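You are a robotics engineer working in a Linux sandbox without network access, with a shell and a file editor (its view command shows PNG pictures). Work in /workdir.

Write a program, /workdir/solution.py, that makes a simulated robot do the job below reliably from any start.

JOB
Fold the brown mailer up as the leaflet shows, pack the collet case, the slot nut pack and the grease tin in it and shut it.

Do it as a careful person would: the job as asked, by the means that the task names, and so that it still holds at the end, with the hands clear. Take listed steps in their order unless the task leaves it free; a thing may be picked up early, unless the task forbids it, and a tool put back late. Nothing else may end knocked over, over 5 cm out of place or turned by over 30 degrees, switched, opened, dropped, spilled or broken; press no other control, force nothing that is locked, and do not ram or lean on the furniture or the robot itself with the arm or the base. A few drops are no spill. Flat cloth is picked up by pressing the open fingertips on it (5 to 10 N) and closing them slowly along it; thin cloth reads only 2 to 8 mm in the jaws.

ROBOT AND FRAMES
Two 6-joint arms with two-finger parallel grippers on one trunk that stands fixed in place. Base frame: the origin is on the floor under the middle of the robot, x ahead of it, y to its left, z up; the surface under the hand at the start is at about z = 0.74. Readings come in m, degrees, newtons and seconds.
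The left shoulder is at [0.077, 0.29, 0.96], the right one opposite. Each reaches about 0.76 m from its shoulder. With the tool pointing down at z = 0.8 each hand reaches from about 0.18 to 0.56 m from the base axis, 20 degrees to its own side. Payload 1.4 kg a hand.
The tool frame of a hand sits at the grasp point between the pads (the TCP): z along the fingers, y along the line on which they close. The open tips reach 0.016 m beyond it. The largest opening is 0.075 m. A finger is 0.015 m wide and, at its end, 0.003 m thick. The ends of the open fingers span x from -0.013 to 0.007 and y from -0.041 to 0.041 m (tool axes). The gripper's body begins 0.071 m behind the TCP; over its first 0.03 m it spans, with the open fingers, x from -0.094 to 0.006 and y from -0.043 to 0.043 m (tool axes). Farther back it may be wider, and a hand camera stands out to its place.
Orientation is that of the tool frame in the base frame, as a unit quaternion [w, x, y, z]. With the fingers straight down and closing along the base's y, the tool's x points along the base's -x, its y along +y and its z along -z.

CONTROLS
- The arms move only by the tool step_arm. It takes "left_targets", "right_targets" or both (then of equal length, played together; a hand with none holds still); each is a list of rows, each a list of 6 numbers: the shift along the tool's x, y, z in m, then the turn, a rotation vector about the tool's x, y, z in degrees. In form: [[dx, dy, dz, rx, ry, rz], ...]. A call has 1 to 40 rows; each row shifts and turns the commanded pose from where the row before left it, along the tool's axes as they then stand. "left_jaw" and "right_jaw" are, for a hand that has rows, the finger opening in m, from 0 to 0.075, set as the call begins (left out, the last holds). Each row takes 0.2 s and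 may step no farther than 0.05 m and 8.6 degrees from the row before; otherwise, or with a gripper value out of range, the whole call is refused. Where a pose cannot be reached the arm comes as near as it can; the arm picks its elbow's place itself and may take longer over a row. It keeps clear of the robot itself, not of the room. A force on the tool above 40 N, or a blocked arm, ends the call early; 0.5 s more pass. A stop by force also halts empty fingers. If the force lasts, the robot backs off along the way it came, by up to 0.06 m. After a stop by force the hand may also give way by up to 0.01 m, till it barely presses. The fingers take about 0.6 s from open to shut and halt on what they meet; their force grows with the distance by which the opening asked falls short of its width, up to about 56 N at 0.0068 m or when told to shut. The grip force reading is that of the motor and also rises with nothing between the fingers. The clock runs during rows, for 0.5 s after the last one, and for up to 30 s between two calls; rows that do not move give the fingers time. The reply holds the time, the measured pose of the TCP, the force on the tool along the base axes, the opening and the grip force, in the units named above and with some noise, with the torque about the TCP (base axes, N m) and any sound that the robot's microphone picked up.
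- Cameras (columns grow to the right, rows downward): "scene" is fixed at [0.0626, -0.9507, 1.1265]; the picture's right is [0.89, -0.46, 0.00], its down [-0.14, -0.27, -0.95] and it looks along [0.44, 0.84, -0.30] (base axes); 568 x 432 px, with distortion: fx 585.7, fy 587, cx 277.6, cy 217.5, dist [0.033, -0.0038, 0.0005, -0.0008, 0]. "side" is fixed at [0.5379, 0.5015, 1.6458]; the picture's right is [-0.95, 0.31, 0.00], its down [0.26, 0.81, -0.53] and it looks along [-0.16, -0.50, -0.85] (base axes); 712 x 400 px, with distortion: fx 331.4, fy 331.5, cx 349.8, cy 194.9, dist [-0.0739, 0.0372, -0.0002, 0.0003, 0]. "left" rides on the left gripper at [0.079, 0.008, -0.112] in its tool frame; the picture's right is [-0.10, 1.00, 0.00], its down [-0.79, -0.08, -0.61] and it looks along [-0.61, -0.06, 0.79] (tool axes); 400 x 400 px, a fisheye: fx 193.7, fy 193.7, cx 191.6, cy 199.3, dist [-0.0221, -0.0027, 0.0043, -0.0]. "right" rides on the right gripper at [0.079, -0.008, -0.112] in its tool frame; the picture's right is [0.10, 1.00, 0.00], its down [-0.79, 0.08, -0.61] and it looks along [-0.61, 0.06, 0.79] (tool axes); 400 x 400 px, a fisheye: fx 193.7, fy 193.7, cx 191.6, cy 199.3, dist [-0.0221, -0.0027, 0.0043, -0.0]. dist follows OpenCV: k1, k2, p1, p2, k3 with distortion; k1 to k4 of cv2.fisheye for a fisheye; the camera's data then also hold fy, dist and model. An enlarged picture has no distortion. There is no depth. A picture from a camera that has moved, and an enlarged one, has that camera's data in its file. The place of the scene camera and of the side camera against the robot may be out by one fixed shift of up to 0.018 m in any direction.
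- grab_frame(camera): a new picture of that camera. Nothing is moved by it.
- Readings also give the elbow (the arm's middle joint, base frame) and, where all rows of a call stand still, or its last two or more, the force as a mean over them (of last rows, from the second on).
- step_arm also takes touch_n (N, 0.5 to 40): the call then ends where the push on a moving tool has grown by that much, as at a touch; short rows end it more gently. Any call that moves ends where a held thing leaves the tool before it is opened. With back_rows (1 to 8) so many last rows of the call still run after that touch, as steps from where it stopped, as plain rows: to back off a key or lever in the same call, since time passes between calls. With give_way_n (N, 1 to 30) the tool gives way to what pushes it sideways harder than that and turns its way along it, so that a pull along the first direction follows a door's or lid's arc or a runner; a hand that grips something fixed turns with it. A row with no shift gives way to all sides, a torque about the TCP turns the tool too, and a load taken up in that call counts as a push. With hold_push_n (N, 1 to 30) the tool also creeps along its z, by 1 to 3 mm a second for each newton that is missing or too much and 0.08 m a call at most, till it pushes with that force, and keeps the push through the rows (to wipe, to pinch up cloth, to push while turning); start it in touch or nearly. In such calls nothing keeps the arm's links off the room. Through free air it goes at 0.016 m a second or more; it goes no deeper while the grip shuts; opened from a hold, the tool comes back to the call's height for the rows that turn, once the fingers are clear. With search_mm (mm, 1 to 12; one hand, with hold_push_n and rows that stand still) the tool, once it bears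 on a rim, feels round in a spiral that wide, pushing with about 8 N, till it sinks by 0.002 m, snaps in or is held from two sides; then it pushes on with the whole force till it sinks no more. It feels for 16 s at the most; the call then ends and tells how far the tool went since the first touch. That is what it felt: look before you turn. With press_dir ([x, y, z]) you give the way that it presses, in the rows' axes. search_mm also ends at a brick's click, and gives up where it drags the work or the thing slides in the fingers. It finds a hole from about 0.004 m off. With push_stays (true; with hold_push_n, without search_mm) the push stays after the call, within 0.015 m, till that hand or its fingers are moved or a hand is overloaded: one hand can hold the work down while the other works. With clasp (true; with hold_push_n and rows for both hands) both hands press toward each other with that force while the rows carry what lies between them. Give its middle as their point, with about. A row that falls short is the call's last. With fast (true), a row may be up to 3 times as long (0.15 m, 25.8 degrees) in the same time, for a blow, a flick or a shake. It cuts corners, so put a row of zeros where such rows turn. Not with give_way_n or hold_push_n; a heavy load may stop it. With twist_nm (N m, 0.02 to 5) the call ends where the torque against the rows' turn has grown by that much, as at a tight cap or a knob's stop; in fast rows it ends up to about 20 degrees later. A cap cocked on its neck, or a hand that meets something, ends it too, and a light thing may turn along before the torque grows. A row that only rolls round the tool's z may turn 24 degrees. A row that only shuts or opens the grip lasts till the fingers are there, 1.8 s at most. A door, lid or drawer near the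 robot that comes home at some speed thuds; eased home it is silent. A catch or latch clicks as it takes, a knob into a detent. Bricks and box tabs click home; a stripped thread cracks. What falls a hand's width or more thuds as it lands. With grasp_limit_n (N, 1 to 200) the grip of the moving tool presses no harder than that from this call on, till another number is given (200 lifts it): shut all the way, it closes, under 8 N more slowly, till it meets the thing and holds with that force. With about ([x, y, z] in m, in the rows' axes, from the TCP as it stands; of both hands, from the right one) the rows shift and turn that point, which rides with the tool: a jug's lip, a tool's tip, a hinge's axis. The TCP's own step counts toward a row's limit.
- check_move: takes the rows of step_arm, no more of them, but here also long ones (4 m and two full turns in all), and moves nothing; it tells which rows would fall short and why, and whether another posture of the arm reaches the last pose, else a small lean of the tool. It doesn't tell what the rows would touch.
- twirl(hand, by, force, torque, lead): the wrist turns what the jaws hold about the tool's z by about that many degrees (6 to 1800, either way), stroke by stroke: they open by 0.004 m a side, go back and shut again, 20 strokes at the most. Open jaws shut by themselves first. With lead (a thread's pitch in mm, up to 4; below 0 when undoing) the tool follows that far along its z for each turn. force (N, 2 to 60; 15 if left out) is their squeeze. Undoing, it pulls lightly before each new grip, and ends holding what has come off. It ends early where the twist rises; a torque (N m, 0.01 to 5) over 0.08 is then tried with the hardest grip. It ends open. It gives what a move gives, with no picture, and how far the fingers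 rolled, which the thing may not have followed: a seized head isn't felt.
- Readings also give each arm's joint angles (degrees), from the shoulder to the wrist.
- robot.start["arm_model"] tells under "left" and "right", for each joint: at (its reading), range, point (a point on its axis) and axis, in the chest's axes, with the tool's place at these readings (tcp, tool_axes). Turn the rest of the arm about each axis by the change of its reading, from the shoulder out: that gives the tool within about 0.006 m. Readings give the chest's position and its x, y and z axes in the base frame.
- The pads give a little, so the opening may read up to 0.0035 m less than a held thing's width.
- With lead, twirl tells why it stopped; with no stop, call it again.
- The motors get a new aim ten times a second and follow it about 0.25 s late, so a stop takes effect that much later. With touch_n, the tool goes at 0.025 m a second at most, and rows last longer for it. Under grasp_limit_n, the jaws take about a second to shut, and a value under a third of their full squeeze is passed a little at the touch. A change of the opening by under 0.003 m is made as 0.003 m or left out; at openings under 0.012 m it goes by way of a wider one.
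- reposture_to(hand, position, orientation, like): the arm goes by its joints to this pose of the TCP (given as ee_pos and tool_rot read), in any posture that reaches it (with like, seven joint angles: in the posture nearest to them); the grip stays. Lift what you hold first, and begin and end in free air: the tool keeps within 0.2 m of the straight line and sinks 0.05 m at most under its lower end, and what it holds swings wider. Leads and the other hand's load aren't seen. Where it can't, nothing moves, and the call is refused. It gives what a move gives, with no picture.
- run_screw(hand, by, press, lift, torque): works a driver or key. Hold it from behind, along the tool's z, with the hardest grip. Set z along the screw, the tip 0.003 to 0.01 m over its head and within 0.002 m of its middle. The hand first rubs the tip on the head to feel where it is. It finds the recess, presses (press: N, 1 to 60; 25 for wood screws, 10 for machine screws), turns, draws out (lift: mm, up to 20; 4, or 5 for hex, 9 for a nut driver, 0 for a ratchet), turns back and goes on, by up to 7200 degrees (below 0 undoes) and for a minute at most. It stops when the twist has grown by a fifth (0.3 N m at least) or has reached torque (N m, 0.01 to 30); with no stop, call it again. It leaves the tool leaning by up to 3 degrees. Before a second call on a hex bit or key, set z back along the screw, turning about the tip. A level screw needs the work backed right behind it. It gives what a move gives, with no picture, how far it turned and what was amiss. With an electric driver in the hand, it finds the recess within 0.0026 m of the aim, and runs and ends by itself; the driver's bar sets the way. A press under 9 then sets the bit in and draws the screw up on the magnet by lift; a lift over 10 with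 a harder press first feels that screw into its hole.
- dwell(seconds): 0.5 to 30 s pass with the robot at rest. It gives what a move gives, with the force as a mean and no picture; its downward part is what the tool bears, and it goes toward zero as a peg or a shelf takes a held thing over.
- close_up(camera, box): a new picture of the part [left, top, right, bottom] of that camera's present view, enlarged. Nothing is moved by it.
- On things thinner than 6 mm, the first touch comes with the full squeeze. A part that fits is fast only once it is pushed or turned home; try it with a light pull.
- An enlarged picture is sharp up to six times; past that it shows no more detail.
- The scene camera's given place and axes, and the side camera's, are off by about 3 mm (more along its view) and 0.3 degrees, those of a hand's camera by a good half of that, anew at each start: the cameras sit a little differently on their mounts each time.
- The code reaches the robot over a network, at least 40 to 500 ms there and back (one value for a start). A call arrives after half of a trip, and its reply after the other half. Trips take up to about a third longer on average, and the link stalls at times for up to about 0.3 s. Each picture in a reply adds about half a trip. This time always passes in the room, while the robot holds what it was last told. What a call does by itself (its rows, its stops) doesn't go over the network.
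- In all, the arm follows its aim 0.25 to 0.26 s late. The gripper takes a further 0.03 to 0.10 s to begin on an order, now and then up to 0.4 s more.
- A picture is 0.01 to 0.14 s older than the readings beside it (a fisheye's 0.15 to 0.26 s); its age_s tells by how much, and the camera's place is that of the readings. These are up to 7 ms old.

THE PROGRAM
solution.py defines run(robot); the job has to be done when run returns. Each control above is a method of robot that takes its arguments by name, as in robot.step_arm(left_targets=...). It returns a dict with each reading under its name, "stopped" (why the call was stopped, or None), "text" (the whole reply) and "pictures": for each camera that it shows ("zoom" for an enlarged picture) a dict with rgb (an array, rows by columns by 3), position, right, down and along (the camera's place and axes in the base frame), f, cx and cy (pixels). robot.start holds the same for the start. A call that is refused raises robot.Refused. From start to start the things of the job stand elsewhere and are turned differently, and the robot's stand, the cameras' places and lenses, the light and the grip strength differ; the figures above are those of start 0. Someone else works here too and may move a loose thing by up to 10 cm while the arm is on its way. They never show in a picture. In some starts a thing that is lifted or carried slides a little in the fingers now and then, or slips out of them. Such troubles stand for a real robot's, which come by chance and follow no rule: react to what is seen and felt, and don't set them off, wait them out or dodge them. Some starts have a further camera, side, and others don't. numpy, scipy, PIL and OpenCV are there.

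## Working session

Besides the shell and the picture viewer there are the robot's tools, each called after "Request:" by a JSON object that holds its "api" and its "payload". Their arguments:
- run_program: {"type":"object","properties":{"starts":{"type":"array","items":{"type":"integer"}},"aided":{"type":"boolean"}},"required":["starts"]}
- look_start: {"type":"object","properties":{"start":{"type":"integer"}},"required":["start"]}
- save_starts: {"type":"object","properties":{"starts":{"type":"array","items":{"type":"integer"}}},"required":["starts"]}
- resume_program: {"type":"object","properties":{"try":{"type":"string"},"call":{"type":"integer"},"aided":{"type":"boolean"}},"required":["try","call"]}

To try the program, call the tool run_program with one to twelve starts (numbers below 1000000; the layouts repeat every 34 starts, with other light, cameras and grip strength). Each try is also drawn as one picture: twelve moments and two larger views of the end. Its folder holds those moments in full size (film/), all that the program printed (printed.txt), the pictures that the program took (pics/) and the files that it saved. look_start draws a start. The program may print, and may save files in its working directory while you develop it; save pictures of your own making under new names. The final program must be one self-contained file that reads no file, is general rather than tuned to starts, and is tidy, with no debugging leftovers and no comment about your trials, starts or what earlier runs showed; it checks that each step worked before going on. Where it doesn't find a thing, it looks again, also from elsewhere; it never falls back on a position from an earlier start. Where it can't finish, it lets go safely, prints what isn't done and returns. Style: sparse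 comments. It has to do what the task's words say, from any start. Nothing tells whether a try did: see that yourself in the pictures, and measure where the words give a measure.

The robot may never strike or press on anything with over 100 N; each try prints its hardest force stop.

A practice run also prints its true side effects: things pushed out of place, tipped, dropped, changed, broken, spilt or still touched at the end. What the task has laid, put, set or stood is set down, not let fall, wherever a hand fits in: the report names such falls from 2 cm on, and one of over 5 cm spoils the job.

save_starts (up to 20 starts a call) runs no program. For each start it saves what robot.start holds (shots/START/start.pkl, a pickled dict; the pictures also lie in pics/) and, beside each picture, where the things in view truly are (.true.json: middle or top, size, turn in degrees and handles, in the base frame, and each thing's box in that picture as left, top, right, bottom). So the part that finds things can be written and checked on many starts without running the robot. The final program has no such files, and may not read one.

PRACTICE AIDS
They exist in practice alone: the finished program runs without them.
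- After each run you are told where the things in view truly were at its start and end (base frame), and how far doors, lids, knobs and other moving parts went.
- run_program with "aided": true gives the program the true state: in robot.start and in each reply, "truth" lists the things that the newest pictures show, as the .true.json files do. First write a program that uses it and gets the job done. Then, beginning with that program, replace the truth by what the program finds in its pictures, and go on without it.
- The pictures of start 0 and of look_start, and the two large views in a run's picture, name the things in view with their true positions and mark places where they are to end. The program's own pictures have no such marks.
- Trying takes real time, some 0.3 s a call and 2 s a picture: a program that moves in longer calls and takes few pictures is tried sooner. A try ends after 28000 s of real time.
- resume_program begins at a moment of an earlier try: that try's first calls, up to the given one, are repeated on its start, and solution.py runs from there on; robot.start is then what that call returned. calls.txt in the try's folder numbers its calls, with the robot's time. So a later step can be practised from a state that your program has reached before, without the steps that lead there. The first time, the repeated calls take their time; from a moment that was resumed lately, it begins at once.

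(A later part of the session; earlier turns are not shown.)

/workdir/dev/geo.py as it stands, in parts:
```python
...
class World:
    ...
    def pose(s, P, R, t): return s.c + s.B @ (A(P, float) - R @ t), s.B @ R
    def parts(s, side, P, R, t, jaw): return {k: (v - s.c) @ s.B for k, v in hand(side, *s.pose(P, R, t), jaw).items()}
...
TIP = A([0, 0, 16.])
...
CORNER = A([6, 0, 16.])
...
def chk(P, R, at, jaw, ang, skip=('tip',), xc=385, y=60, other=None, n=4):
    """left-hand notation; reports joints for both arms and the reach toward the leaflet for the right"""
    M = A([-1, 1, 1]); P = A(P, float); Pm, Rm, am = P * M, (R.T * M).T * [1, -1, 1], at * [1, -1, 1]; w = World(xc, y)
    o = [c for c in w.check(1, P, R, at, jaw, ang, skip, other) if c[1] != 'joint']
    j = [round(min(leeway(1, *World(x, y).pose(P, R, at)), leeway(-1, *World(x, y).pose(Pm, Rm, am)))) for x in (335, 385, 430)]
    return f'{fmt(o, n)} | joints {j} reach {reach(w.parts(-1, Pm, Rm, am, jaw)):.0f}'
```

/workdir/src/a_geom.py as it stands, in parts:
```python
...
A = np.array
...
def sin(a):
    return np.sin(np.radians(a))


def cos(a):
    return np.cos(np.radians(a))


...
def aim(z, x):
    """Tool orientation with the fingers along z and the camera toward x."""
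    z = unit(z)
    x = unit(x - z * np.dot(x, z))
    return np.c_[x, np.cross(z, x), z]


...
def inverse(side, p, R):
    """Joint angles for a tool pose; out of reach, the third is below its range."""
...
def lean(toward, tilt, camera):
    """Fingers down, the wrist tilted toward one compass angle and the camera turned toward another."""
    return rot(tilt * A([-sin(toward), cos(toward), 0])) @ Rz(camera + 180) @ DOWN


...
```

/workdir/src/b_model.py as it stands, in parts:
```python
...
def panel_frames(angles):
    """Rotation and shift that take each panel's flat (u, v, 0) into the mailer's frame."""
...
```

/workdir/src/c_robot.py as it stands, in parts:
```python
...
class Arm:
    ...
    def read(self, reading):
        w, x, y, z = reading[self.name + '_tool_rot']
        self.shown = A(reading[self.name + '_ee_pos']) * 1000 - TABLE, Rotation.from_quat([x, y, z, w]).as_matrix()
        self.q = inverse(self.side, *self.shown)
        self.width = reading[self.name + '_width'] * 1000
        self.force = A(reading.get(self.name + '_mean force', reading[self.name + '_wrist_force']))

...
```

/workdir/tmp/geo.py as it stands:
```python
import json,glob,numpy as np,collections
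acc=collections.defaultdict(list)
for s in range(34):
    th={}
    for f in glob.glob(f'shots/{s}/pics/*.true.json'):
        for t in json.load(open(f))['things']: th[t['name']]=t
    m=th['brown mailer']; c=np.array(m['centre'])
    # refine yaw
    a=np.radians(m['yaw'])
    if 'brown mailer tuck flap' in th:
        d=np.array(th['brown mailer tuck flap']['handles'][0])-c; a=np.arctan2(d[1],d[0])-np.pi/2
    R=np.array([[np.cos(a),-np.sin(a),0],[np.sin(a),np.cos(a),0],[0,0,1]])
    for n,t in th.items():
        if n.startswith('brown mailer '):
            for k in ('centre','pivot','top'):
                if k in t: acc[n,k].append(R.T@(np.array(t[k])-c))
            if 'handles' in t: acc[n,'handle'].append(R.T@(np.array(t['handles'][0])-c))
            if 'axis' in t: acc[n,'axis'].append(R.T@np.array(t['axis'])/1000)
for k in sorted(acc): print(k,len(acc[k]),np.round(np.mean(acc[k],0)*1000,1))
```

Request:
{"api": "resume_program", "payload": {"try": "062_start9", "call": 255, "aided": true}}

```text
start 9: the program ran to its end; ended at 713 s after 50 calls; force stops 0; side effects: mailer flap is still touched; picture: runs/067_start9/film.png
truly, at the start (base frame, m): brown mailer middle [0.358, 0.008, 0.741], turned -91.0 degrees; collet case middle [0.331, -0.247, 0.75], turned 106.0 degrees; brown mailer inside top [0.362, 0.008, 0.743], turned -91.0 degrees; slot nut pack middle [0.457, -0.354, 0.751], turned -76.0 degrees; grease tin middle [0.347, 0.286, 0.749], turned -118.0 degrees; brown mailer right inner wall middle [0.354, -0.171, 0.741], turned to 0.0 degrees (shut 90.0, open 0.0); brown mailer right wall top middle [0.354, -0.142, 0.741], turned to 0.0 degrees (shut 90.0, open 0.0); brown mailer left front ear middle [0.281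, 0.123, 0.741], turned to -0.0 degrees (shut 90.0, open 0.0); brown mailer left outer wall middle [0.361, 0.128, 0.741], turned to -0.0 degrees (shut 90.0, open 0.0); brown mailer left wall top middle [0.361, 0.158, 0.741], turned to 0.0 degrees (shut 90.0, open 0.0); brown mailer right outer wall middle [0.355, -0.112, 0.741], turned to -0.0 degrees (shut 90.0, open 0.0); brown mailer left inner wall middle [0.362, 0.187, 0.741], turned to 0.0 degrees (shut 90.0, open 0.0); brown mailer front wall middle [0.278, 0.01, 0.741], turned to 0.0 degrees (shut 90.0, open 0.0); brown mailer right front ear middle [0.276, -0.104, 0.741], turned to -0.0 degrees (shut 90.0, open 0.0); brown mailer right back ear middle [0.434, -0.107, 0.741], turned to 0.0 degrees (shut 90.0, open 0.0); brown mailer left back ear middle [0.44, 0.12, 0.741], turned to 0.0 degrees (shut 90.0, open 0.0)
truly, at the end (base frame, m): brown mailer middle [0.396, 0.028, 0.741], turned -85.0 degrees; collet case middle [0.393, -0.024, 0.753], turned -174.0 degrees; brown mailer inside top [0.4, 0.029, 0.743], turned -85.0 degrees; slot nut pack middle [0.389, 0.026, 0.754], turned 6.0 degrees; grease tin middle [0.378, 0.077, 0.752], turned -129.0 degrees; brown mailer tuck flap middle [0.322, 0.022, 0.799], turned to 17.8 degrees (shut 90.0, open 0.0); brown mailer front wall middle [0.342, 0.023, 0.768], turned to 90.6 degrees (shut 90.0, open 0.0); brown mailer lid middle [0.396, 0.028, 0.799], turned to 83.1 degrees (shut 90.0, open 0.0); brown mailer left wall top middle [0.388, 0.118, 0.795], turned to 83.7 degrees (shut 90.0, open 0.0); brown mailer left lid wing middle [0.386, 0.11, 0.78], turned to 88.5 degrees (shut 90.0, open 0.0); brown mailer left inner wall middle [0.388, 0.114, 0.769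], turned to 95.5 degrees (shut 90.0, open 0.0); brown mailer right front ear middle [0.374, -0.064, 0.766], turned to 89.5 degrees (shut 90.0, open 0.0); brown mailer left outer wall middle [0.387, 0.121, 0.768], turned to 89.5 degrees (shut 90.0, open 0.0); brown mailer right lid wing middle [0.401, -0.054, 0.78], turned to 88.5 degrees (shut 90.0, open 0.0); brown mailer right wall top middle [0.404, -0.061, 0.795], turned to 79.4 degrees (shut 90.0, open 0.0); brown mailer right inner wall middle [0.404, -0.058, 0.77], turned to 99.7 degrees (shut 90.0, open 0.0)
truly, parts that move: brown mailer right inner wall turns from 90 (shut) to 0 (open) degrees: 0 at the start, 0 to 99.7 on the way, 99.7 at the end; brown mailer right wall top turns from 90 (shut) to 0 (open) degrees: 0 at the start, 0 to 79.6 on the way, 79.4 at the end; brown mailer left front ear turns from 90 (shut) to 0 (open) degrees: -0 at the start, -0 to -0 on the way, -0 at the end; brown mailer left outer wall turns from 90 (shut) to 0 (open) degrees: -0 at the start, -0 to 89.5 on the way, 89.5 at the end; brown mailer left wall top turns from 90 (shut) to 0 (open) degrees: 0 at the start, 0 to 83.7 on the way, 83.7 at the end; brown mailer right outer wall turns from 90 (shut) to 0 (open) degrees: -0 at the start, -0 to 89.6 on the way, 89.6 at the end; brown mailer left inner wall turns from 90 (shut) to 0 (open) degrees: 0 at the start, 0 to 95.6 on the way, 95.5 at the end; brown mailer front wall turns from 90 (shut) to 0 (open) degrees: 0 at the start, 0 to 91.5 on the way, 90.6 at the end
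[266] pinched at [-109   51  126] F [-1 -1  0] w2.0 | 395,29 y-87.2 t0 back=89 outerL=90 topL=84 innerL=96 outerR=90 topR=80 innerR=100
[266] pinched at [-107   54  128] F [ 0 -1  0] w2.0 | 395,29 y-87.2 t0 
[267] over at [-81  21 124] F [1 1 0] w2.0 | 396,28 y-87.2 t0 lid=5 wingL=91 wingR=90
[268] tipped at [-81 -13  92] F [ 0  0 -1] w2.0 | 398,28 y-87.9 t0 front=89 back=91 lid=38
[272] right off at [-82 -14  92] F [-2  0 -4] w2.0 | 398,28 y-87.9 t1 wingL=86 wingR=88
[275] right on at [-42   7 108] F [ 0 -3 -1] w0.0 | 395,28 y-86.0 t0 
[277] left off at [-42   6 108] F [ 1 -3 -1] w0.0 | 395,28 y-86.0 t0 wingR=86
[278] (55, 5, 0, -1, 70) at [-43  -3  95] F [ 0 -3 -1] w0.0 | 395,28 y-86.0 t0 lid=52 wingL=88 wingR=88
[279] (70, 5.5, 0, -1, 70) at [-45  -9  76] F [ 0 -3 -4] w0.0 | 395,28 y-86.0 t0 lid=69
[280] (88, 6, 0, 0, 70) at [-45 -13  56] F [ 3 -2 -7] w0.0 | 395,28 y-86.0 t0 lid=88 wingL=89 wingR=89
saved w at call 281
[284] bent at [-11 -90  41] F [ 1  3 -6] w0.0 | 395,28 y-85.7 t0 tuck=24
[286] prop at [-13  54  41] F [ 2 -3  0] w0.0 | 395,28 y-85.7 t0 front=91
[287] (87, 50, 6.3, 1.5) [  2. -79.  37.] at [-10 -82  33] F [ 3  8 -4] w0.0 | 395,28 y-85.7 t0 lid=86 tuck=42
[288] (83, 70, 6.2, 2.3) [  2. -70.  37.] at [-10 -78  33] F [ 2  8 -3] w0.0 | 396,28 y-85.7 t0 tuck=47
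[289] (78, 82, 5.8, 2.4) [  2. -65.  44.] at [ -7 -70  42] F [ 2  7 -1] w0.0 | 397,28 y-86.3 t0 tuck=42
[290] (70, 92, 5.5, 1.8) [  2. -60.  57.] at [  1 -29  78] F [0 0 0] w0.0 | 398,28 y-85.7 t0 lid=76 tuck=22
[291] (60, 103, 5.5, 1) [  2. -52.  74.] at [  0 -19  92] F [-1  0  0] w0.0 | 398,28 y-85.7 t0 
[292] (58, 113, 5.5, 0) [  2. -45.  75.] at [ -1 -12  92] F [ 0  1 -1] w0.0 | 397,29 y-85.1 t0 lid=75
[293] (68, 113, 5.5, -2) [  2. -47.  57.] at [ -3 -16  72] F [ 0 -1 -1] w0.0 | 397,29 y-85.1 t0 
[294] (74, 110, 5, -2.5) [  2. -49.  47.] at [  0 -12  69] F [ 1  1 -2] w0.0 | 396,29 y-85.1 t0 
[296] off at [  3 -69  62] F [-1 -1  1] w0.0 | 396,29 y-84.5 t0 lid=82
[298] (74, 2) at [-44 -41  77] F [1 0 0] w0.0 | 396,29 y-84.5 t0 
[299] (82, 6) at [-49 -48  60] F [ 0  0 -1] w0.0 | 395,29 y-85.1 t0 lid=86
[300] (90, 9) at [-49 -48  55] F [  4   1 -13] w0.0 | 395,29 y-85.1 t0 lid=87 tuck=16
[301] (90, 15) at [-50 -48  54] F [  4   0 -20] w0.0 | 396,29 y-84.5 t0 tuck=13
[303] off | 396,28 y-84.8 t0 lid=83 tuck=17
[304]  | 396,28 y-84.8 t0
```

```bash
cd /workdir
cat > tmp/c3.py <<'E'
exec(open('/workdir/dev/geo.py').read())
box={'front':89,'back':89,'front earL':90,'back earL':90,'front earR':90,'back earR':90,'outerL':90,'topL':85,'innerL':95,'outerR':90,'topR':85,'innerR':95,'wingL':87,'wingR':87}
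M=A([-1,1,1]); w=World(385,60)
def mir(P,R,at): return A(P,float)*M,(R.T*M).T*[1,-1,1],at*[1,-1,1]
def Apose(lid):
    T,t=panel_frames(dict(box,lid=lid))['lid']; return T@A([-40,177,-4])+t,lean(172,46,180),CORNER
for lid in (42,):
  oth=w.parts(-1,*mir(*Apose(lid)),0)
  for camv,skews in ((1,(20,35,50,65)),(-1,(10,30))):
    for skew in skews:
      for tuck in (0,45,80,95):
        ang=dict(box,lid=lid,tuck=tuck); T,t=panel_frames(ang)['tuck']
        P=T@A([-62,236,0])+t; R=T@aim((cos(skew),-sin(skew),0),A([0,camv,0]))
        print(lid,camv,skew,tuck,chk(P,R,TIP,3,ang,(('tip','tuck'),('f','tuck')),other=oth,n=3))
E
python3 tmp/c3.py
```

```text
42 1 20 0 fp-lid 8, fm-lid 8, tip-lid 13 | joints [-2, 1, 3] reach -75
42 1 20 45 fm-lid 8, fp-lid 8, fp-wingL 10 | joints [-32, -17, -7] reach -73
42 1 20 80 fp-wingL 4, fp-lid 8, fm-lid 8 | joints [-76, -62, -51] reach -80
42 1 20 95 cam-table -1, fp-wingL 1, fp-lid 7 | joints [-88, -75, -64] reach -79
42 1 35 0 fm-lid 15, fp-lid 15, tip-lid 17 | joints [1, 4, 6] reach -105
42 1 35 45 fm-lid 15, fp-lid 15, tip-lid 17 | joints [-51, -31, -18] reach -88
42 1 35 80 fp-wingL 7, tip-wingL 11, fm-wingL 15 | joints [-87, -72, -60] reach -64
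42 1 35 95 arm-table -19, cam-table -18, fp-wingL 3 | joints [-94, -81, -70] reach -59
42 1 50 0 tip-lid 20, fm-lid 21, fp-lid 21 | joints [-2, 2, 5] reach -137
42 1 50 45 cam-plate 17, tip-lid 20, fp-lid 21 | joints [-76, -47, -29] reach -116
42 1 50 80 arm-table -3, fp-wingL 10, cam-table 11 | joints [-95, -81, -69] reach -77
42 1 50 95 arm-table -47, cam-table -27, body-table -8 | joints [-98, -86, -76] reach -64
42 1 65 0 tip-lid 21, fm-lid 25, fp-lid 25 | joints [-8, -3, 1] reach -210
42 1 65 45 body-plate 8, cam-plate 17, tip-lid 21 | joints [-91, -59, -38] reach -190
42 1 65 80 arm-table -21, body-table 4, cam-table 11 | joints [-100, -87, -75] reach -134
42 1 65 95 arm-table -72, body-table -34, cam-table -27 | joints [-100, -90, -80] reach -87
42 -1 10 0 tip-lid 16, fm-lid 18, fp-lid 18 | joints [9, 9, 9] reach -46
42 -1 10 45 tip-lid 16, fm-lid 18, fp-lid 18 | joints [-55, -34, -20] reach -57
42 -1 10 80 fm-wingL 8, tip-wingL 15, tip-lid 16 | joints [-86, -71, -59] reach -82
42 -1 10 95 arm-table -19, fm-wingL 2, body-table 7 | joints [-91, -79, -68] reach -90
42 -1 30 0 tip-lid 17, fm-lid 22, fp-lid 22 | joints [6, 16, 26] reach -109
42 -1 30 45 tip-lid 17, fp-lid 22, fm-lid 22 | joints [-87, -54, -35] reach -111
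42 -1 30 80 arm-table -5, fm-wingL 12, tip-wingL 15 | joints [-94, -80, -69] reach -107
42 -1 30 95 arm-table -52, body-table -16, fm-outerL 2 | joints [-94, -83, -73] reach -100
```

```bash
cd /workdir && cat > tmp/c3.py <<'E'
exec(open('/workdir/dev/geo.py').read())
box={'front':89,'back':89,'front earL':90,'back earL':90,'front earR':90,'back earR':90,'outerL':90,'topL':85,'innerL':95,'outerR':90,'topR':85,'innerR':95,'wingL':54,'wingR':54}
M=A([-1,1,1]); w=World(385,60)
def mir(P,R,at): return A(P,float)*M,(R.T*M).T*[1,-1,1],at*[1,-1,1]
for camv,skews in ((1,(25,40,55)),(-1,(15,30,45))):
    for skew in skews:
      for tuck in (0,45,80,95):
        ang=dict(box,tuck=tuck); T,t=panel_frames(ang)['tuck']
        P=T@A([-60,236,0])+t; R=T@aim((cos(skew),-sin(skew),0),A([0,camv,0]))
        print(camv,skew,tuck,chk(P,R,TIP,3,ang,(('tip','tuck'),('f','tuck')),n=2), inverse(1,*w.pose(P,R,TIP)).round())
E
python3 tmp/c3.py
```

```text
1 25 0 fm-lid 10, fp-lid 10 | joints [-12, -8, -5] reach -3 [ -1.  36. 101.  45.  25.  89.]
1 25 45 fm-lid 10, fp-lid 10 | joints [5, 7, 8] reach -28 [ -1.  26. 130. -19.  25.  89.]
1 25 80 fp-wingL 3, fm-lid 10 | joints [-1, 8, 16] reach -16 [ -1.  38. 141. -77.  24.  90.]
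1 25 95 fp-wingL -0, fp-lid 9 | joints [-23, -12, -4] reach -7 [  -1.   47.  139. -100.   24.   90.]
1 40 0 fm-lid 17, fp-lid 17 | joints [-4, 0, 2] reach -28 [ 2. 30. 98. 50. 40. 93.]
1 40 45 fm-lid 17, fp-lid 17 | joints [6, 8, 10] reach -71 [  2.  14. 137. -18.  42.  92.]
1 40 80 fp-wingL 7, fm-wingL 16 | joints [-6, 4, 12] reach -55 [  2.  33. 152. -84.  42.  91.]
1 40 95 fp-wingL 1, fm-wingL 12 | joints [-36, -23, -13] reach -41 [   2.   47.  149. -111.   42.   90.]
1 55 0 tip-lid 20, fm-lid 22 | joints [-2, 1, 4] reach -53 [ 6. 27. 93. 56. 55. 97.]
1 55 45 tip-lid 20, fp-lid 22 | joints [3, 7, 9] reach -114 [  8.   4. 141. -13.  61.  97.]
1 55 80 fp-wingL 12, tip-lid 20 | joints [-13, -1, 7] reach -95 [  9.  29. 161. -89.  64.  92.]
1 55 95 fp-wingL 4, fm-wingL 15 | joints [-50, -33, -22] reach -75 [  10.   50.  157. -121.   65.   89.]
-1 15 0 tip-lid 16, fm-lid 19 | joints [13, 13, 13] reach -12 [  2.  28. 100.  44.  15. -81.]
-1 15 45 tip-lid 16, fp-lid 19 | joints [16, 15, 15] reach -10 [  3.  13. 139. -23.  17. -83.]
-1 15 80 fm-wingL 7, tip-lid 16 | joints [-10, 0, 8] reach -16 [  3.  33. 153. -87.  18. -88.]
-1 15 95 fm-wingL -0, fp-wingL 15 | joints [-38, -24, -14] reach -21 [   3.   47.  151. -112.   18.  -91.]
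-1 30 0 tip-lid 17, fm-lid 22 | joints [29, 29, 28] reach -40 [  7.  25.  95.  49.  31. -77.]
-1 30 45 tip-lid 17, fm-lid 22 | joints [21, 32, 34] reach -58 [  9.   3. 143. -19.  37. -79.]
-1 30 80 fm-wingL 14, tip-lid 17 | joints [-17, -4, 5] reach -60 [ 11.  29. 162. -92.  41. -87.]
-1 30 95 fm-wingL 5, tip-lid 16 | joints [-51, -34, -22] reach -58 [  11.   50.  158. -122.   41.  -91.]
-1 45 0 tip-lid 18, fm-lid 25 | joints [38, 32, 26] reach -69 [ 12.  25.  89.  56.  46. -73.]
-1 45 45 tip-lid 18, fm-lid 25 | joints [22, 32, 41] reach -108 [ 18.  -4. 143. -13.  59. -75.]
-1 45 80 tip-lid 18, fm-wingL 24 | joints [-18, -6, 3] reach -105 [ 22.  26. 166. -94.  67. -85.]
-1 45 95 fm-wingL 16, tip-lid 17 | joints [-59, -40, -28] reach -97 [  23.   53.  162. -128.   67.  -92.]
```

```bash
cd /workdir && ls && wc -l src/*.py dev/*.py && cat src/a_geom.py src/b_model.py
```

```text
__pycache__
dev
pics
runs
shots
solution.py
src
start0
tmp
  131 src/a_geom.py
   49 src/b_model.py
  213 src/c_robot.py
  303 src/e_steps.py
   55 src/f_pack.py
   81 src/g_close.py
   85 dev/aid.py
   20 dev/cam.py
   18 dev/e1.py
   31 dev/e2.py
   27 dev/e3.py
   17 dev/e4.py
  112 dev/geo.py
  109 dev/lib0.py
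   54 dev/model.py
   13 dev/mont.py
    7 dev/x1.py
    7 dev/x2.py
 1332 total
"""Fold the roll-end mailer, pack the three things in it and shut it.

Lengths are in mm and angles in degrees; world z is 0 on the table top.
"""
import re

import cv2
import numpy as np
from scipy.ndimage import map_coordinates
from scipy.spatial.transform import Rotation

A = np.array
TABLE = A([0, 0, 740.])
UP = A([0, 0, 1.])


class Trouble(Exception):
    """A step cannot be finished."""


# ---------------------------------------------------------------- geometry
def sin(a):
    return np.sin(np.radians(a))


def cos(a):
    return np.cos(np.radians(a))


def unit(v):
    return A(v, float) / np.linalg.norm(v)


def wrap(a):
    return (a + 180) % 360 - 180


def rot(v):
    return cv2.Rodrigues(np.radians(A(v, float)))[0]


def rotvec(R):
    return np.degrees(Rotation.from_matrix(R).as_rotvec())


def Rx(a):
    return rot([a, 0, 0])


def Ry(a):
    return rot([0, a, 0])


def Rz(a):
    return rot([0, 0, a])


def aim(z, x):
    """Tool orientation with the fingers along z and the camera toward x."""
    z = unit(z)
    x = unit(x - z * np.dot(x, z))
    return np.c_[x, np.cross(z, x), z]


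# ---------------------------------------------------------------- arm kinematics
LEFT, RIGHT = 1, -1
DOWN = np.diag([-1., 1, -1])
FLANGE = A([[0, 0, 1.], [0, 1, 0], [-1, 0, 0]])
WRIST = A([44, 0, 166.5])
LOW = A([-148, -88, 2, -88, 2, -118.])
HIGH = A([173, 118, 175, 88, 178, 118.])
STIFFNESS = A([80, 80, 80, 10, 10, 10.]) * 1000 * np.pi / 180


def forward(side, q):
    """Tool place and orientation, and a point and the axis of each joint."""
    p = A([60, 300 * side, 220.])
    points, axes = [p], [-side * UP]
    R = Rz(-side * q[0])
    for link, bend in (((20, 0, 0), q[1]), ((0, 0, 264), q[2] - 90), ((245, 0, 60), q[3])):
        p = p + R @ link
        points.append(p)
        axes.append(R[:, 1])
        R = R @ Ry(bend)
    p = p + R[:, 0] * 74
    axes.append(side * R[:, 2])
    R = R @ Rz(side * (q[4] - 90))
    axes.append(-side * R[:, 0])
    R = R @ Rx(-side * q[5]) @ FLANGE
    return p + R @ WRIST, R, A(points + [p, p]), A(axes)


def inverse(side, p, R):
    """Joint angles for a tool pose; out of reach, the third is below its range."""
    w = p - R @ WRIST - [60, 300 * side, 220]
    turn = np.degrees(np.arctan2(w[1], w[0]))
    M = Rz(-turn) @ R @ FLANGE.T
    pitch = np.arctan2(-M[2, 0], M[0, 0])
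    r, z = np.hypot(w[0], w[1]) - 20 - 74 * np.cos(pitch), w[2] + 74 * np.sin(pitch)
    upper, lower = 264, np.hypot(245, 60)
    c = (r * r + z * z - upper ** 2 - lower ** 2) / (2 * upper * lower)
    elbow = np.arccos(np.clip(c, -1, 1))
    q2 = np.arctan2(r, z) - np.arctan2(lower * np.sin(elbow), upper + lower * np.cos(elbow))
    q3 = elbow + np.arctan2(60, 245)
    q = np.degrees([0, q2, q3, pitch - q2 - q3 + np.pi / 2, np.pi / 2 + side * np.arcsin(np.clip(M[1, 0], -1, 1)),
                    -side * np.arctan2(-M[1, 2], M[1, 1])])
    q[0] = -side * turn
    if c > 1:
        q[2] = -100 * (c - 1)
    return q


def leeway(side, p, R):
    """Degrees left to the nearest joint limit or to the stretched arm."""
    q = inverse(side, p, R)
    return min((q - LOW).min(), (HIGH - q).min(), q[2] - 24)


def lean(toward, tilt, camera):
    """Fingers down, the wrist tilted toward one compass angle and the camera turned toward another."""
    return rot(tilt * A([-sin(toward), cos(toward), 0])) @ Rz(camera + 180) @ DOWN


def askew(outward, tilt, camera, dip):
    """Jaws along a compass direction and tilted that way, then dipped toward the camera."""
    return rot(dip * A([-sin(camera), cos(camera), 0])) @ lean(outward, tilt, camera)


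def fingertip(R, way, jaw):
    """Lower corner of the pad of that finger which lies toward `way`."""
    return A([6, np.sign(R[:, 1] @ way) * jaw / 2, 16])


# ---------------------------------------------------------------- the mailer
# Its frame: u along the length, v toward the lid, z up. L is the end with u < 0.
def _mirror(outline):
    return [(-u, v) for u, v in outline[::-1]]


def _both(outline):
    return outline + _mirror(outline)


def _panels():
    ear = [(90, 57), (136.5, 57), (140, 60.5), (140, 88.5), (115.5, 102.6), (90, 105)]
    wing = [(82, 108.5), (95, 111), (104, 118), (114, 131), (125.8, 154), (125.8, 189), (82, 204.5)]
    panels = {
        'base': (None, (0, 0), (0, 1), _both([(93.2, -54), (93.2, 54)])),
        'front': ('base', (0, -54), (0, -1), _both([(90, -106.6), (90, -54)])),
        'back': ('base', (0, 54), (0, 1), _both([(90, 54), (90, 107.1)])),
        'lid': ('back', (0, 107.1), (0, 1), _both([(82, 107.1), (82, 211.7)])),
        'tuck': ('lid', (0, 211.7), (0, 1), _both([(77.3, 211.7), (77.3, 240), (74, 248), (68, 254.5), (56, 257.3)]))}
    for end, s in (('L', -1), ('R', 1)):
        for name, parent, crease, outline in (
                ('front ear', 'front', 90, [(u, -v) for u, v in ear[::-1]]),
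                ('back ear', 'back', 90, ear),
                ('wing', 'lid', 82, wing),
                ('outer', 'base', 93.2, [(93.2, -55.3), (146.3, -55.3), (146.3, 55.3), (93.2, 55.3)]),
                ('top', 'outer' + end, 146.3, [(146.3, -52), (153.1, -51.6), (153.1, 51.6), (146.3, 52)]),
                ('inner', 'top' + end, 153.1, [(153.1, -51.6), (204.2, -48.3), (204.2, 48.3), (153.1, 51.6)])):
            panels[name + end] = parent, (crease * s, 0), (s, 0), outline if s > 0 else _mirror(outline)
    return panels


# name: parent, point on the crease, way from the crease to the free edge, outline
PANELS = _panels()
NAMES = list(PANELS)
CREASES = NAMES[1:]
HALF = 1.5


def panel_frames(angles):
    """Rotation and shift that take each panel's flat (u, v, 0) into the mailer's frame."""
    frames = {'base': (np.eye(3), UP * HALF)}
    for name in CREASES:
        parent, (u, v), (du, dv), _ = PANELS[name]
        R, t = frames[parent]
        turn, p = rot(A([dv, -du, 0]) * angles.get(name, 0.)), A([u, v, 0.])
        frames[name] = R @ turn, t + R @ (p - turn @ p)
    return frames
```

```bash
cd /workdir && cat src/c_robot.py
```

```text
# ---------------------------------------------------------------- the arms
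BACKLASH = A([.16, .04, 0, .03, .08, .03])
SAG = A([0, .04, .085, .34, .3, 0]) * 9.8e-3
BENCH = A([380, 0, 0.])
TIP = A([0, 0, 16.])
NO_FORCE = np.zeros(3)


def true_pose(side, q, way, fix):
    """Where the tool is at joint readings q; fix holds joint, base and wrist offsets."""
    p, R, points, axes = forward(side, q)
    weight = np.zeros(6)
    for centre, kg, last in (((points[1] + points[2]) / 2, 1.5, 2), ((points[2] + points[3]) / 2, 1., 3),
                             (points[4], .8, 4), (p - R @ [30, 0, 90], .6, 6)):
        lever = centre - points[:last]
        weight[:last] += kg * (axes[:last, 1] * lever[:, 0] - axes[:last, 0] * lever[:, 1])
    p, R = forward(side, q + fix[:6] + SAG * weight - BACKLASH * way)[:2]
    tilt = rot(fix[9:12])
    return BENCH + tilt @ (p + R @ fix[12:15] - BENCH) + fix[6:9], tilt @ R @ rot(fix[15:])


class Arm:
    """One arm: its calibration, its joint friction and the pose last commanded."""

    def __init__(self, name, side, reading):
        self.name, self.side = name, side
        self.fix = np.zeros(18)
        self.tips = np.zeros(3)
        self.lag = {1: A([.22, .55, .55, .3, .55, .43]), -1: A([.22, 1.05, .3, .65, .38, .5])}
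        self.way = np.zeros(6)
        self.q = None
        self.read(reading)
        self.jaw, self.adrift = self.width, False
        self.reset()

    def read(self, reading):
        w, x, y, z = reading[self.name + '_tool_rot']
        self.shown = A(reading[self.name + '_ee_pos']) * 1000 - TABLE, Rotation.from_quat([x, y, z, w]).as_matrix()
        self.q = inverse(self.side, *self.shown)
        self.width = reading[self.name + '_width'] * 1000
        self.force = A(reading.get(self.name + '_mean force', reading[self.name + '_wrist_force']))

    def reset(self):
        self.sent, self.goal, self.trim = self.shown, self.q, np.zeros(6)
        self.push = NO_FORCE

    def pose(self, q=None):
        p, R = true_pose(self.side, self.q if q is None else q, self.way, self.fix)
        return p + R @ self.tips, R

    def point(self, at=TIP):
        p, R = self.pose()
        return p + R @ at

    def solve(self, p, R):
        """Joint readings at which the tool truly has this pose."""
        pa, Ra = p, R
        for _ in range(3):
            q = inverse(self.side, pa, Ra)
            pt, Rt = self.pose(q)
            pa, Ra = pa + p - pt, R @ Rt.T @ Ra
        return inverse(self.side, pa, Ra)

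    def row(self, q, at=TIP, push=NO_FORCE):
        """Command that brings the joints to q against their friction, while the tool point pushes."""
        step = q - self.goal
        turned = (abs(step) > .06) & (np.sign(step) != self.way)
        self.way = np.where(turned, np.sign(step), self.way)
        self.trim = np.where(turned, 0, self.trim)
        self.goal, self.push = q, push
        p, R, points, axes = forward(self.side, q)
        load = np.cross(axes, p + R @ at - points) @ push / STIFFNESS
        lead = np.where(self.way > 0, self.lag[1], self.lag[-1]) * self.way
        return forward(self.side, np.clip(q + load + lead + self.trim, LOW - 1, HIGH + 1))[:2]


class Pose:
    """The tool point `at` (tool axes) at `place` with orientation R, pushing with `push` newtons."""

    def __init__(self, place, R, at=TIP, push=NO_FORCE):
        self.place, self.R, self.at, self.push = A(place, float), R, A(at, float), A(push, float)

    def tool(self):
        return self.place - self.R @ self.at, self.R


class Rig:
    """Both arms, moved along true world poses."""

    def __init__(self, robot):
        self.robot = robot
        self.left, self.right = Arm('left', LEFT, robot.start), Arm('right', RIGHT, robot.start)
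        self.arms = self.left, self.right
        self.reading = robot.start
        self.clicks = 0

    def call(self, control, **arguments):
        reply = getattr(self.robot, control)(**arguments)
        if 'left_ee_pos' in reply:
            self.reading = reply
            self.clicks += sum(line.count('click') for line in reply['text'].split('\n') if 'heard' in line)
            for arm in self.arms:
                arm.read(reply)
        return reply

    def send(self, poses, jaws=None, **options):
        """Play lists of commanded poses, one list for each arm; False if the robot stopped short."""
        poses = {arm: list(seq) for arm, seq in poses.items()}
        count = max(map(len, poses.values()))
        rows, path = {arm: [] for arm in poses}, {arm: [arm.sent] for arm in poses}
        for i in range(count):
            steps = {arm: (path[arm][-1], seq[min(i, len(seq) - 1)]) for arm, seq in poses.items()}
            n = max(1 + int(max(np.linalg.norm(p - p0) / 48, np.linalg.norm(rotvec(R0.T @ R)) / 8.3))
                    for (p0, R0), (p, R) in steps.values())
            for arm, ((p0, R0), (p, R)) in steps.items():
                turn = rotvec(R0.T @ R) / n
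                for k in range(1, n + 1):
                    rows[arm].append(np.r_[path[arm][-1][1].T @ (p - p0) / n / 1000, turn].tolist())
                    path[arm].append((p0 + (p - p0) * k / n, R0 @ rot(turn * k)))
        for arm, jaw in (jaws or {}).items():
            arm.jaw = float(np.clip(jaw, 0, 75))
            options[arm.name + '_jaw'] = arm.jaw / 1000
        for first in range(0, max(map(len, rows.values())), 40):
            targets = {arm.name + '_targets': seq[first:first + 40] for arm, seq in rows.items()}
            reply = self.call('step_arm', **targets, **options)
            short = re.search(r'out of reach.*?row (\d+)', reply['text'])
            if reply['stopped'] or short:
                for arm in poses:
                    arm.reset()
                    arm.adrift = True
                    if not reply['stopped']:
                        arm.sent = path[arm][first + int(short[1]) - 1]
                return False
        for arm in poses:
            arm.sent = path[arm][-1]
        return True

    def lines(self, paths, speed=100, jaws=None, rest=1, **options):
        """Straight lines through each arm's waypoints, in step, at `speed` mm a second."""
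        rows = {arm: [] for arm in paths}
        last = {arm: (*arm.pose(arm.goal), arm.push) for arm in paths}
        for goals in zip(*paths.values()):
            legs, n = {}, 1
            for arm, goal in zip(paths, goals):
                p0, R0, push0 = last[arm]
                start, turn = p0 + R0 @ goal.at, rotvec(R0.T @ goal.R)
                legs[arm], last[arm] = (goal, start, R0, turn, push0), (*goal.tool(), goal.push)
                n = max(n, 1 + int(max(np.linalg.norm(goal.place - start) / (speed * .2),
                                       np.linalg.norm(turn) / min(6, 2 + speed / 25),
                                       np.linalg.norm(goal.push - push0) / (.8 + .25 * np.linalg.norm(push0)))))
            for arm, (goal, start, R0, turn, push0) in legs.items():
                for s in np.arange(1, n + 1) / n:
                    R = R0 @ rot(turn * s)
                    q = arm.solve(start + (goal.place - start) * s - R @ goal.at, R)
                    if min((q - LOW).min(), (HIGH - q).min()) < -4:
                        raise Trouble(f'the {arm.name} arm cannot reach')
                    rows[arm].append(arm.row(q, goal.at, push0 + (goal.push - push0) * s))
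        return self.send({arm: seq + seq[-1:] * rest for arm, seq in rows.items()}, jaws, **options)

    def move(self, arm, *waypoints, jaw=None, **options):
        return self.lines({arm: waypoints}, jaws=None if jaw is None else {arm: jaw}, **options)

    def swing(self, goals, jaws=None, rest=1):
        """Joint-wise move through free air to one pose for each arm."""
        poses = {}
        for arm, goal in goals.items():
            self.resync(arm)
            q0, (p, R) = arm.goal, goal.tool()
            q1 = arm.solve(p, R)
            n = 1 + int(max(abs(q1 - q0).max() / 7, np.linalg.norm(p - arm.pose(q0)[0]) / 35))
            rows = [arm.row(q0 + (q1 - q0) * s) for s in np.arange(1, n + 1) / n]
            poses[arm] = rows + rows[-1:] * rest
        return self.send(poses, jaws)

    def resync(self, arm):
        """After a stop the robot's command is only roughly known: set it outright, in free air."""
        if arm.adrift:
            p, R = arm.shown
            x, y, z, w = Rotation.from_matrix(R).as_quat()
            try:
                reply = self.call('reposture_to', hand=arm.name, position=((p + TABLE + UP * 8) / 1000).tolist(),
                                  orientation=[w, x, y, z], like=np.insert(arm.q, 2, 0).tolist())
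            except self.robot.Refused:
                return
            arm.reset()
            if not reply['stopped']:
                arm.sent, arm.adrift = (p + UP * 8, R), False

    def settle(self, arm, within=1.):
        """Take out what joint friction has left of the error, in free air."""
        for _ in range(3):
            goal = arm.goal
            error = goal - arm.q
            if np.linalg.norm(arm.pose(goal)[0] - arm.pose()[0]) < within or abs(error).max() > 3:
                return
            short = np.sign(error) == arm.way
            arm.trim = arm.trim + np.where(short, error, 0)
            arm.goal = np.where(short | (abs(error) < .12), goal, arm.q)
            self.send({arm: [arm.row(goal)] * 2})

    def learn_lag(self, arm):
        """After a move through free air, see how far each joint trails its command."""
        behind = (inverse(arm.side, *arm.sent) - arm.q) * arm.way
        for way, lag in arm.lag.items():
            lag += np.where(arm.way == way, np.clip(behind - lag, -.6, .6) * .25, 0)

    def grip(self, arm, jaw, rows=4, **options):
        return self.send({arm: [arm.sent] * rows}, {arm: jaw}, **options)

    def wait(self, seconds):
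        self.call('dwell', seconds=seconds)
```

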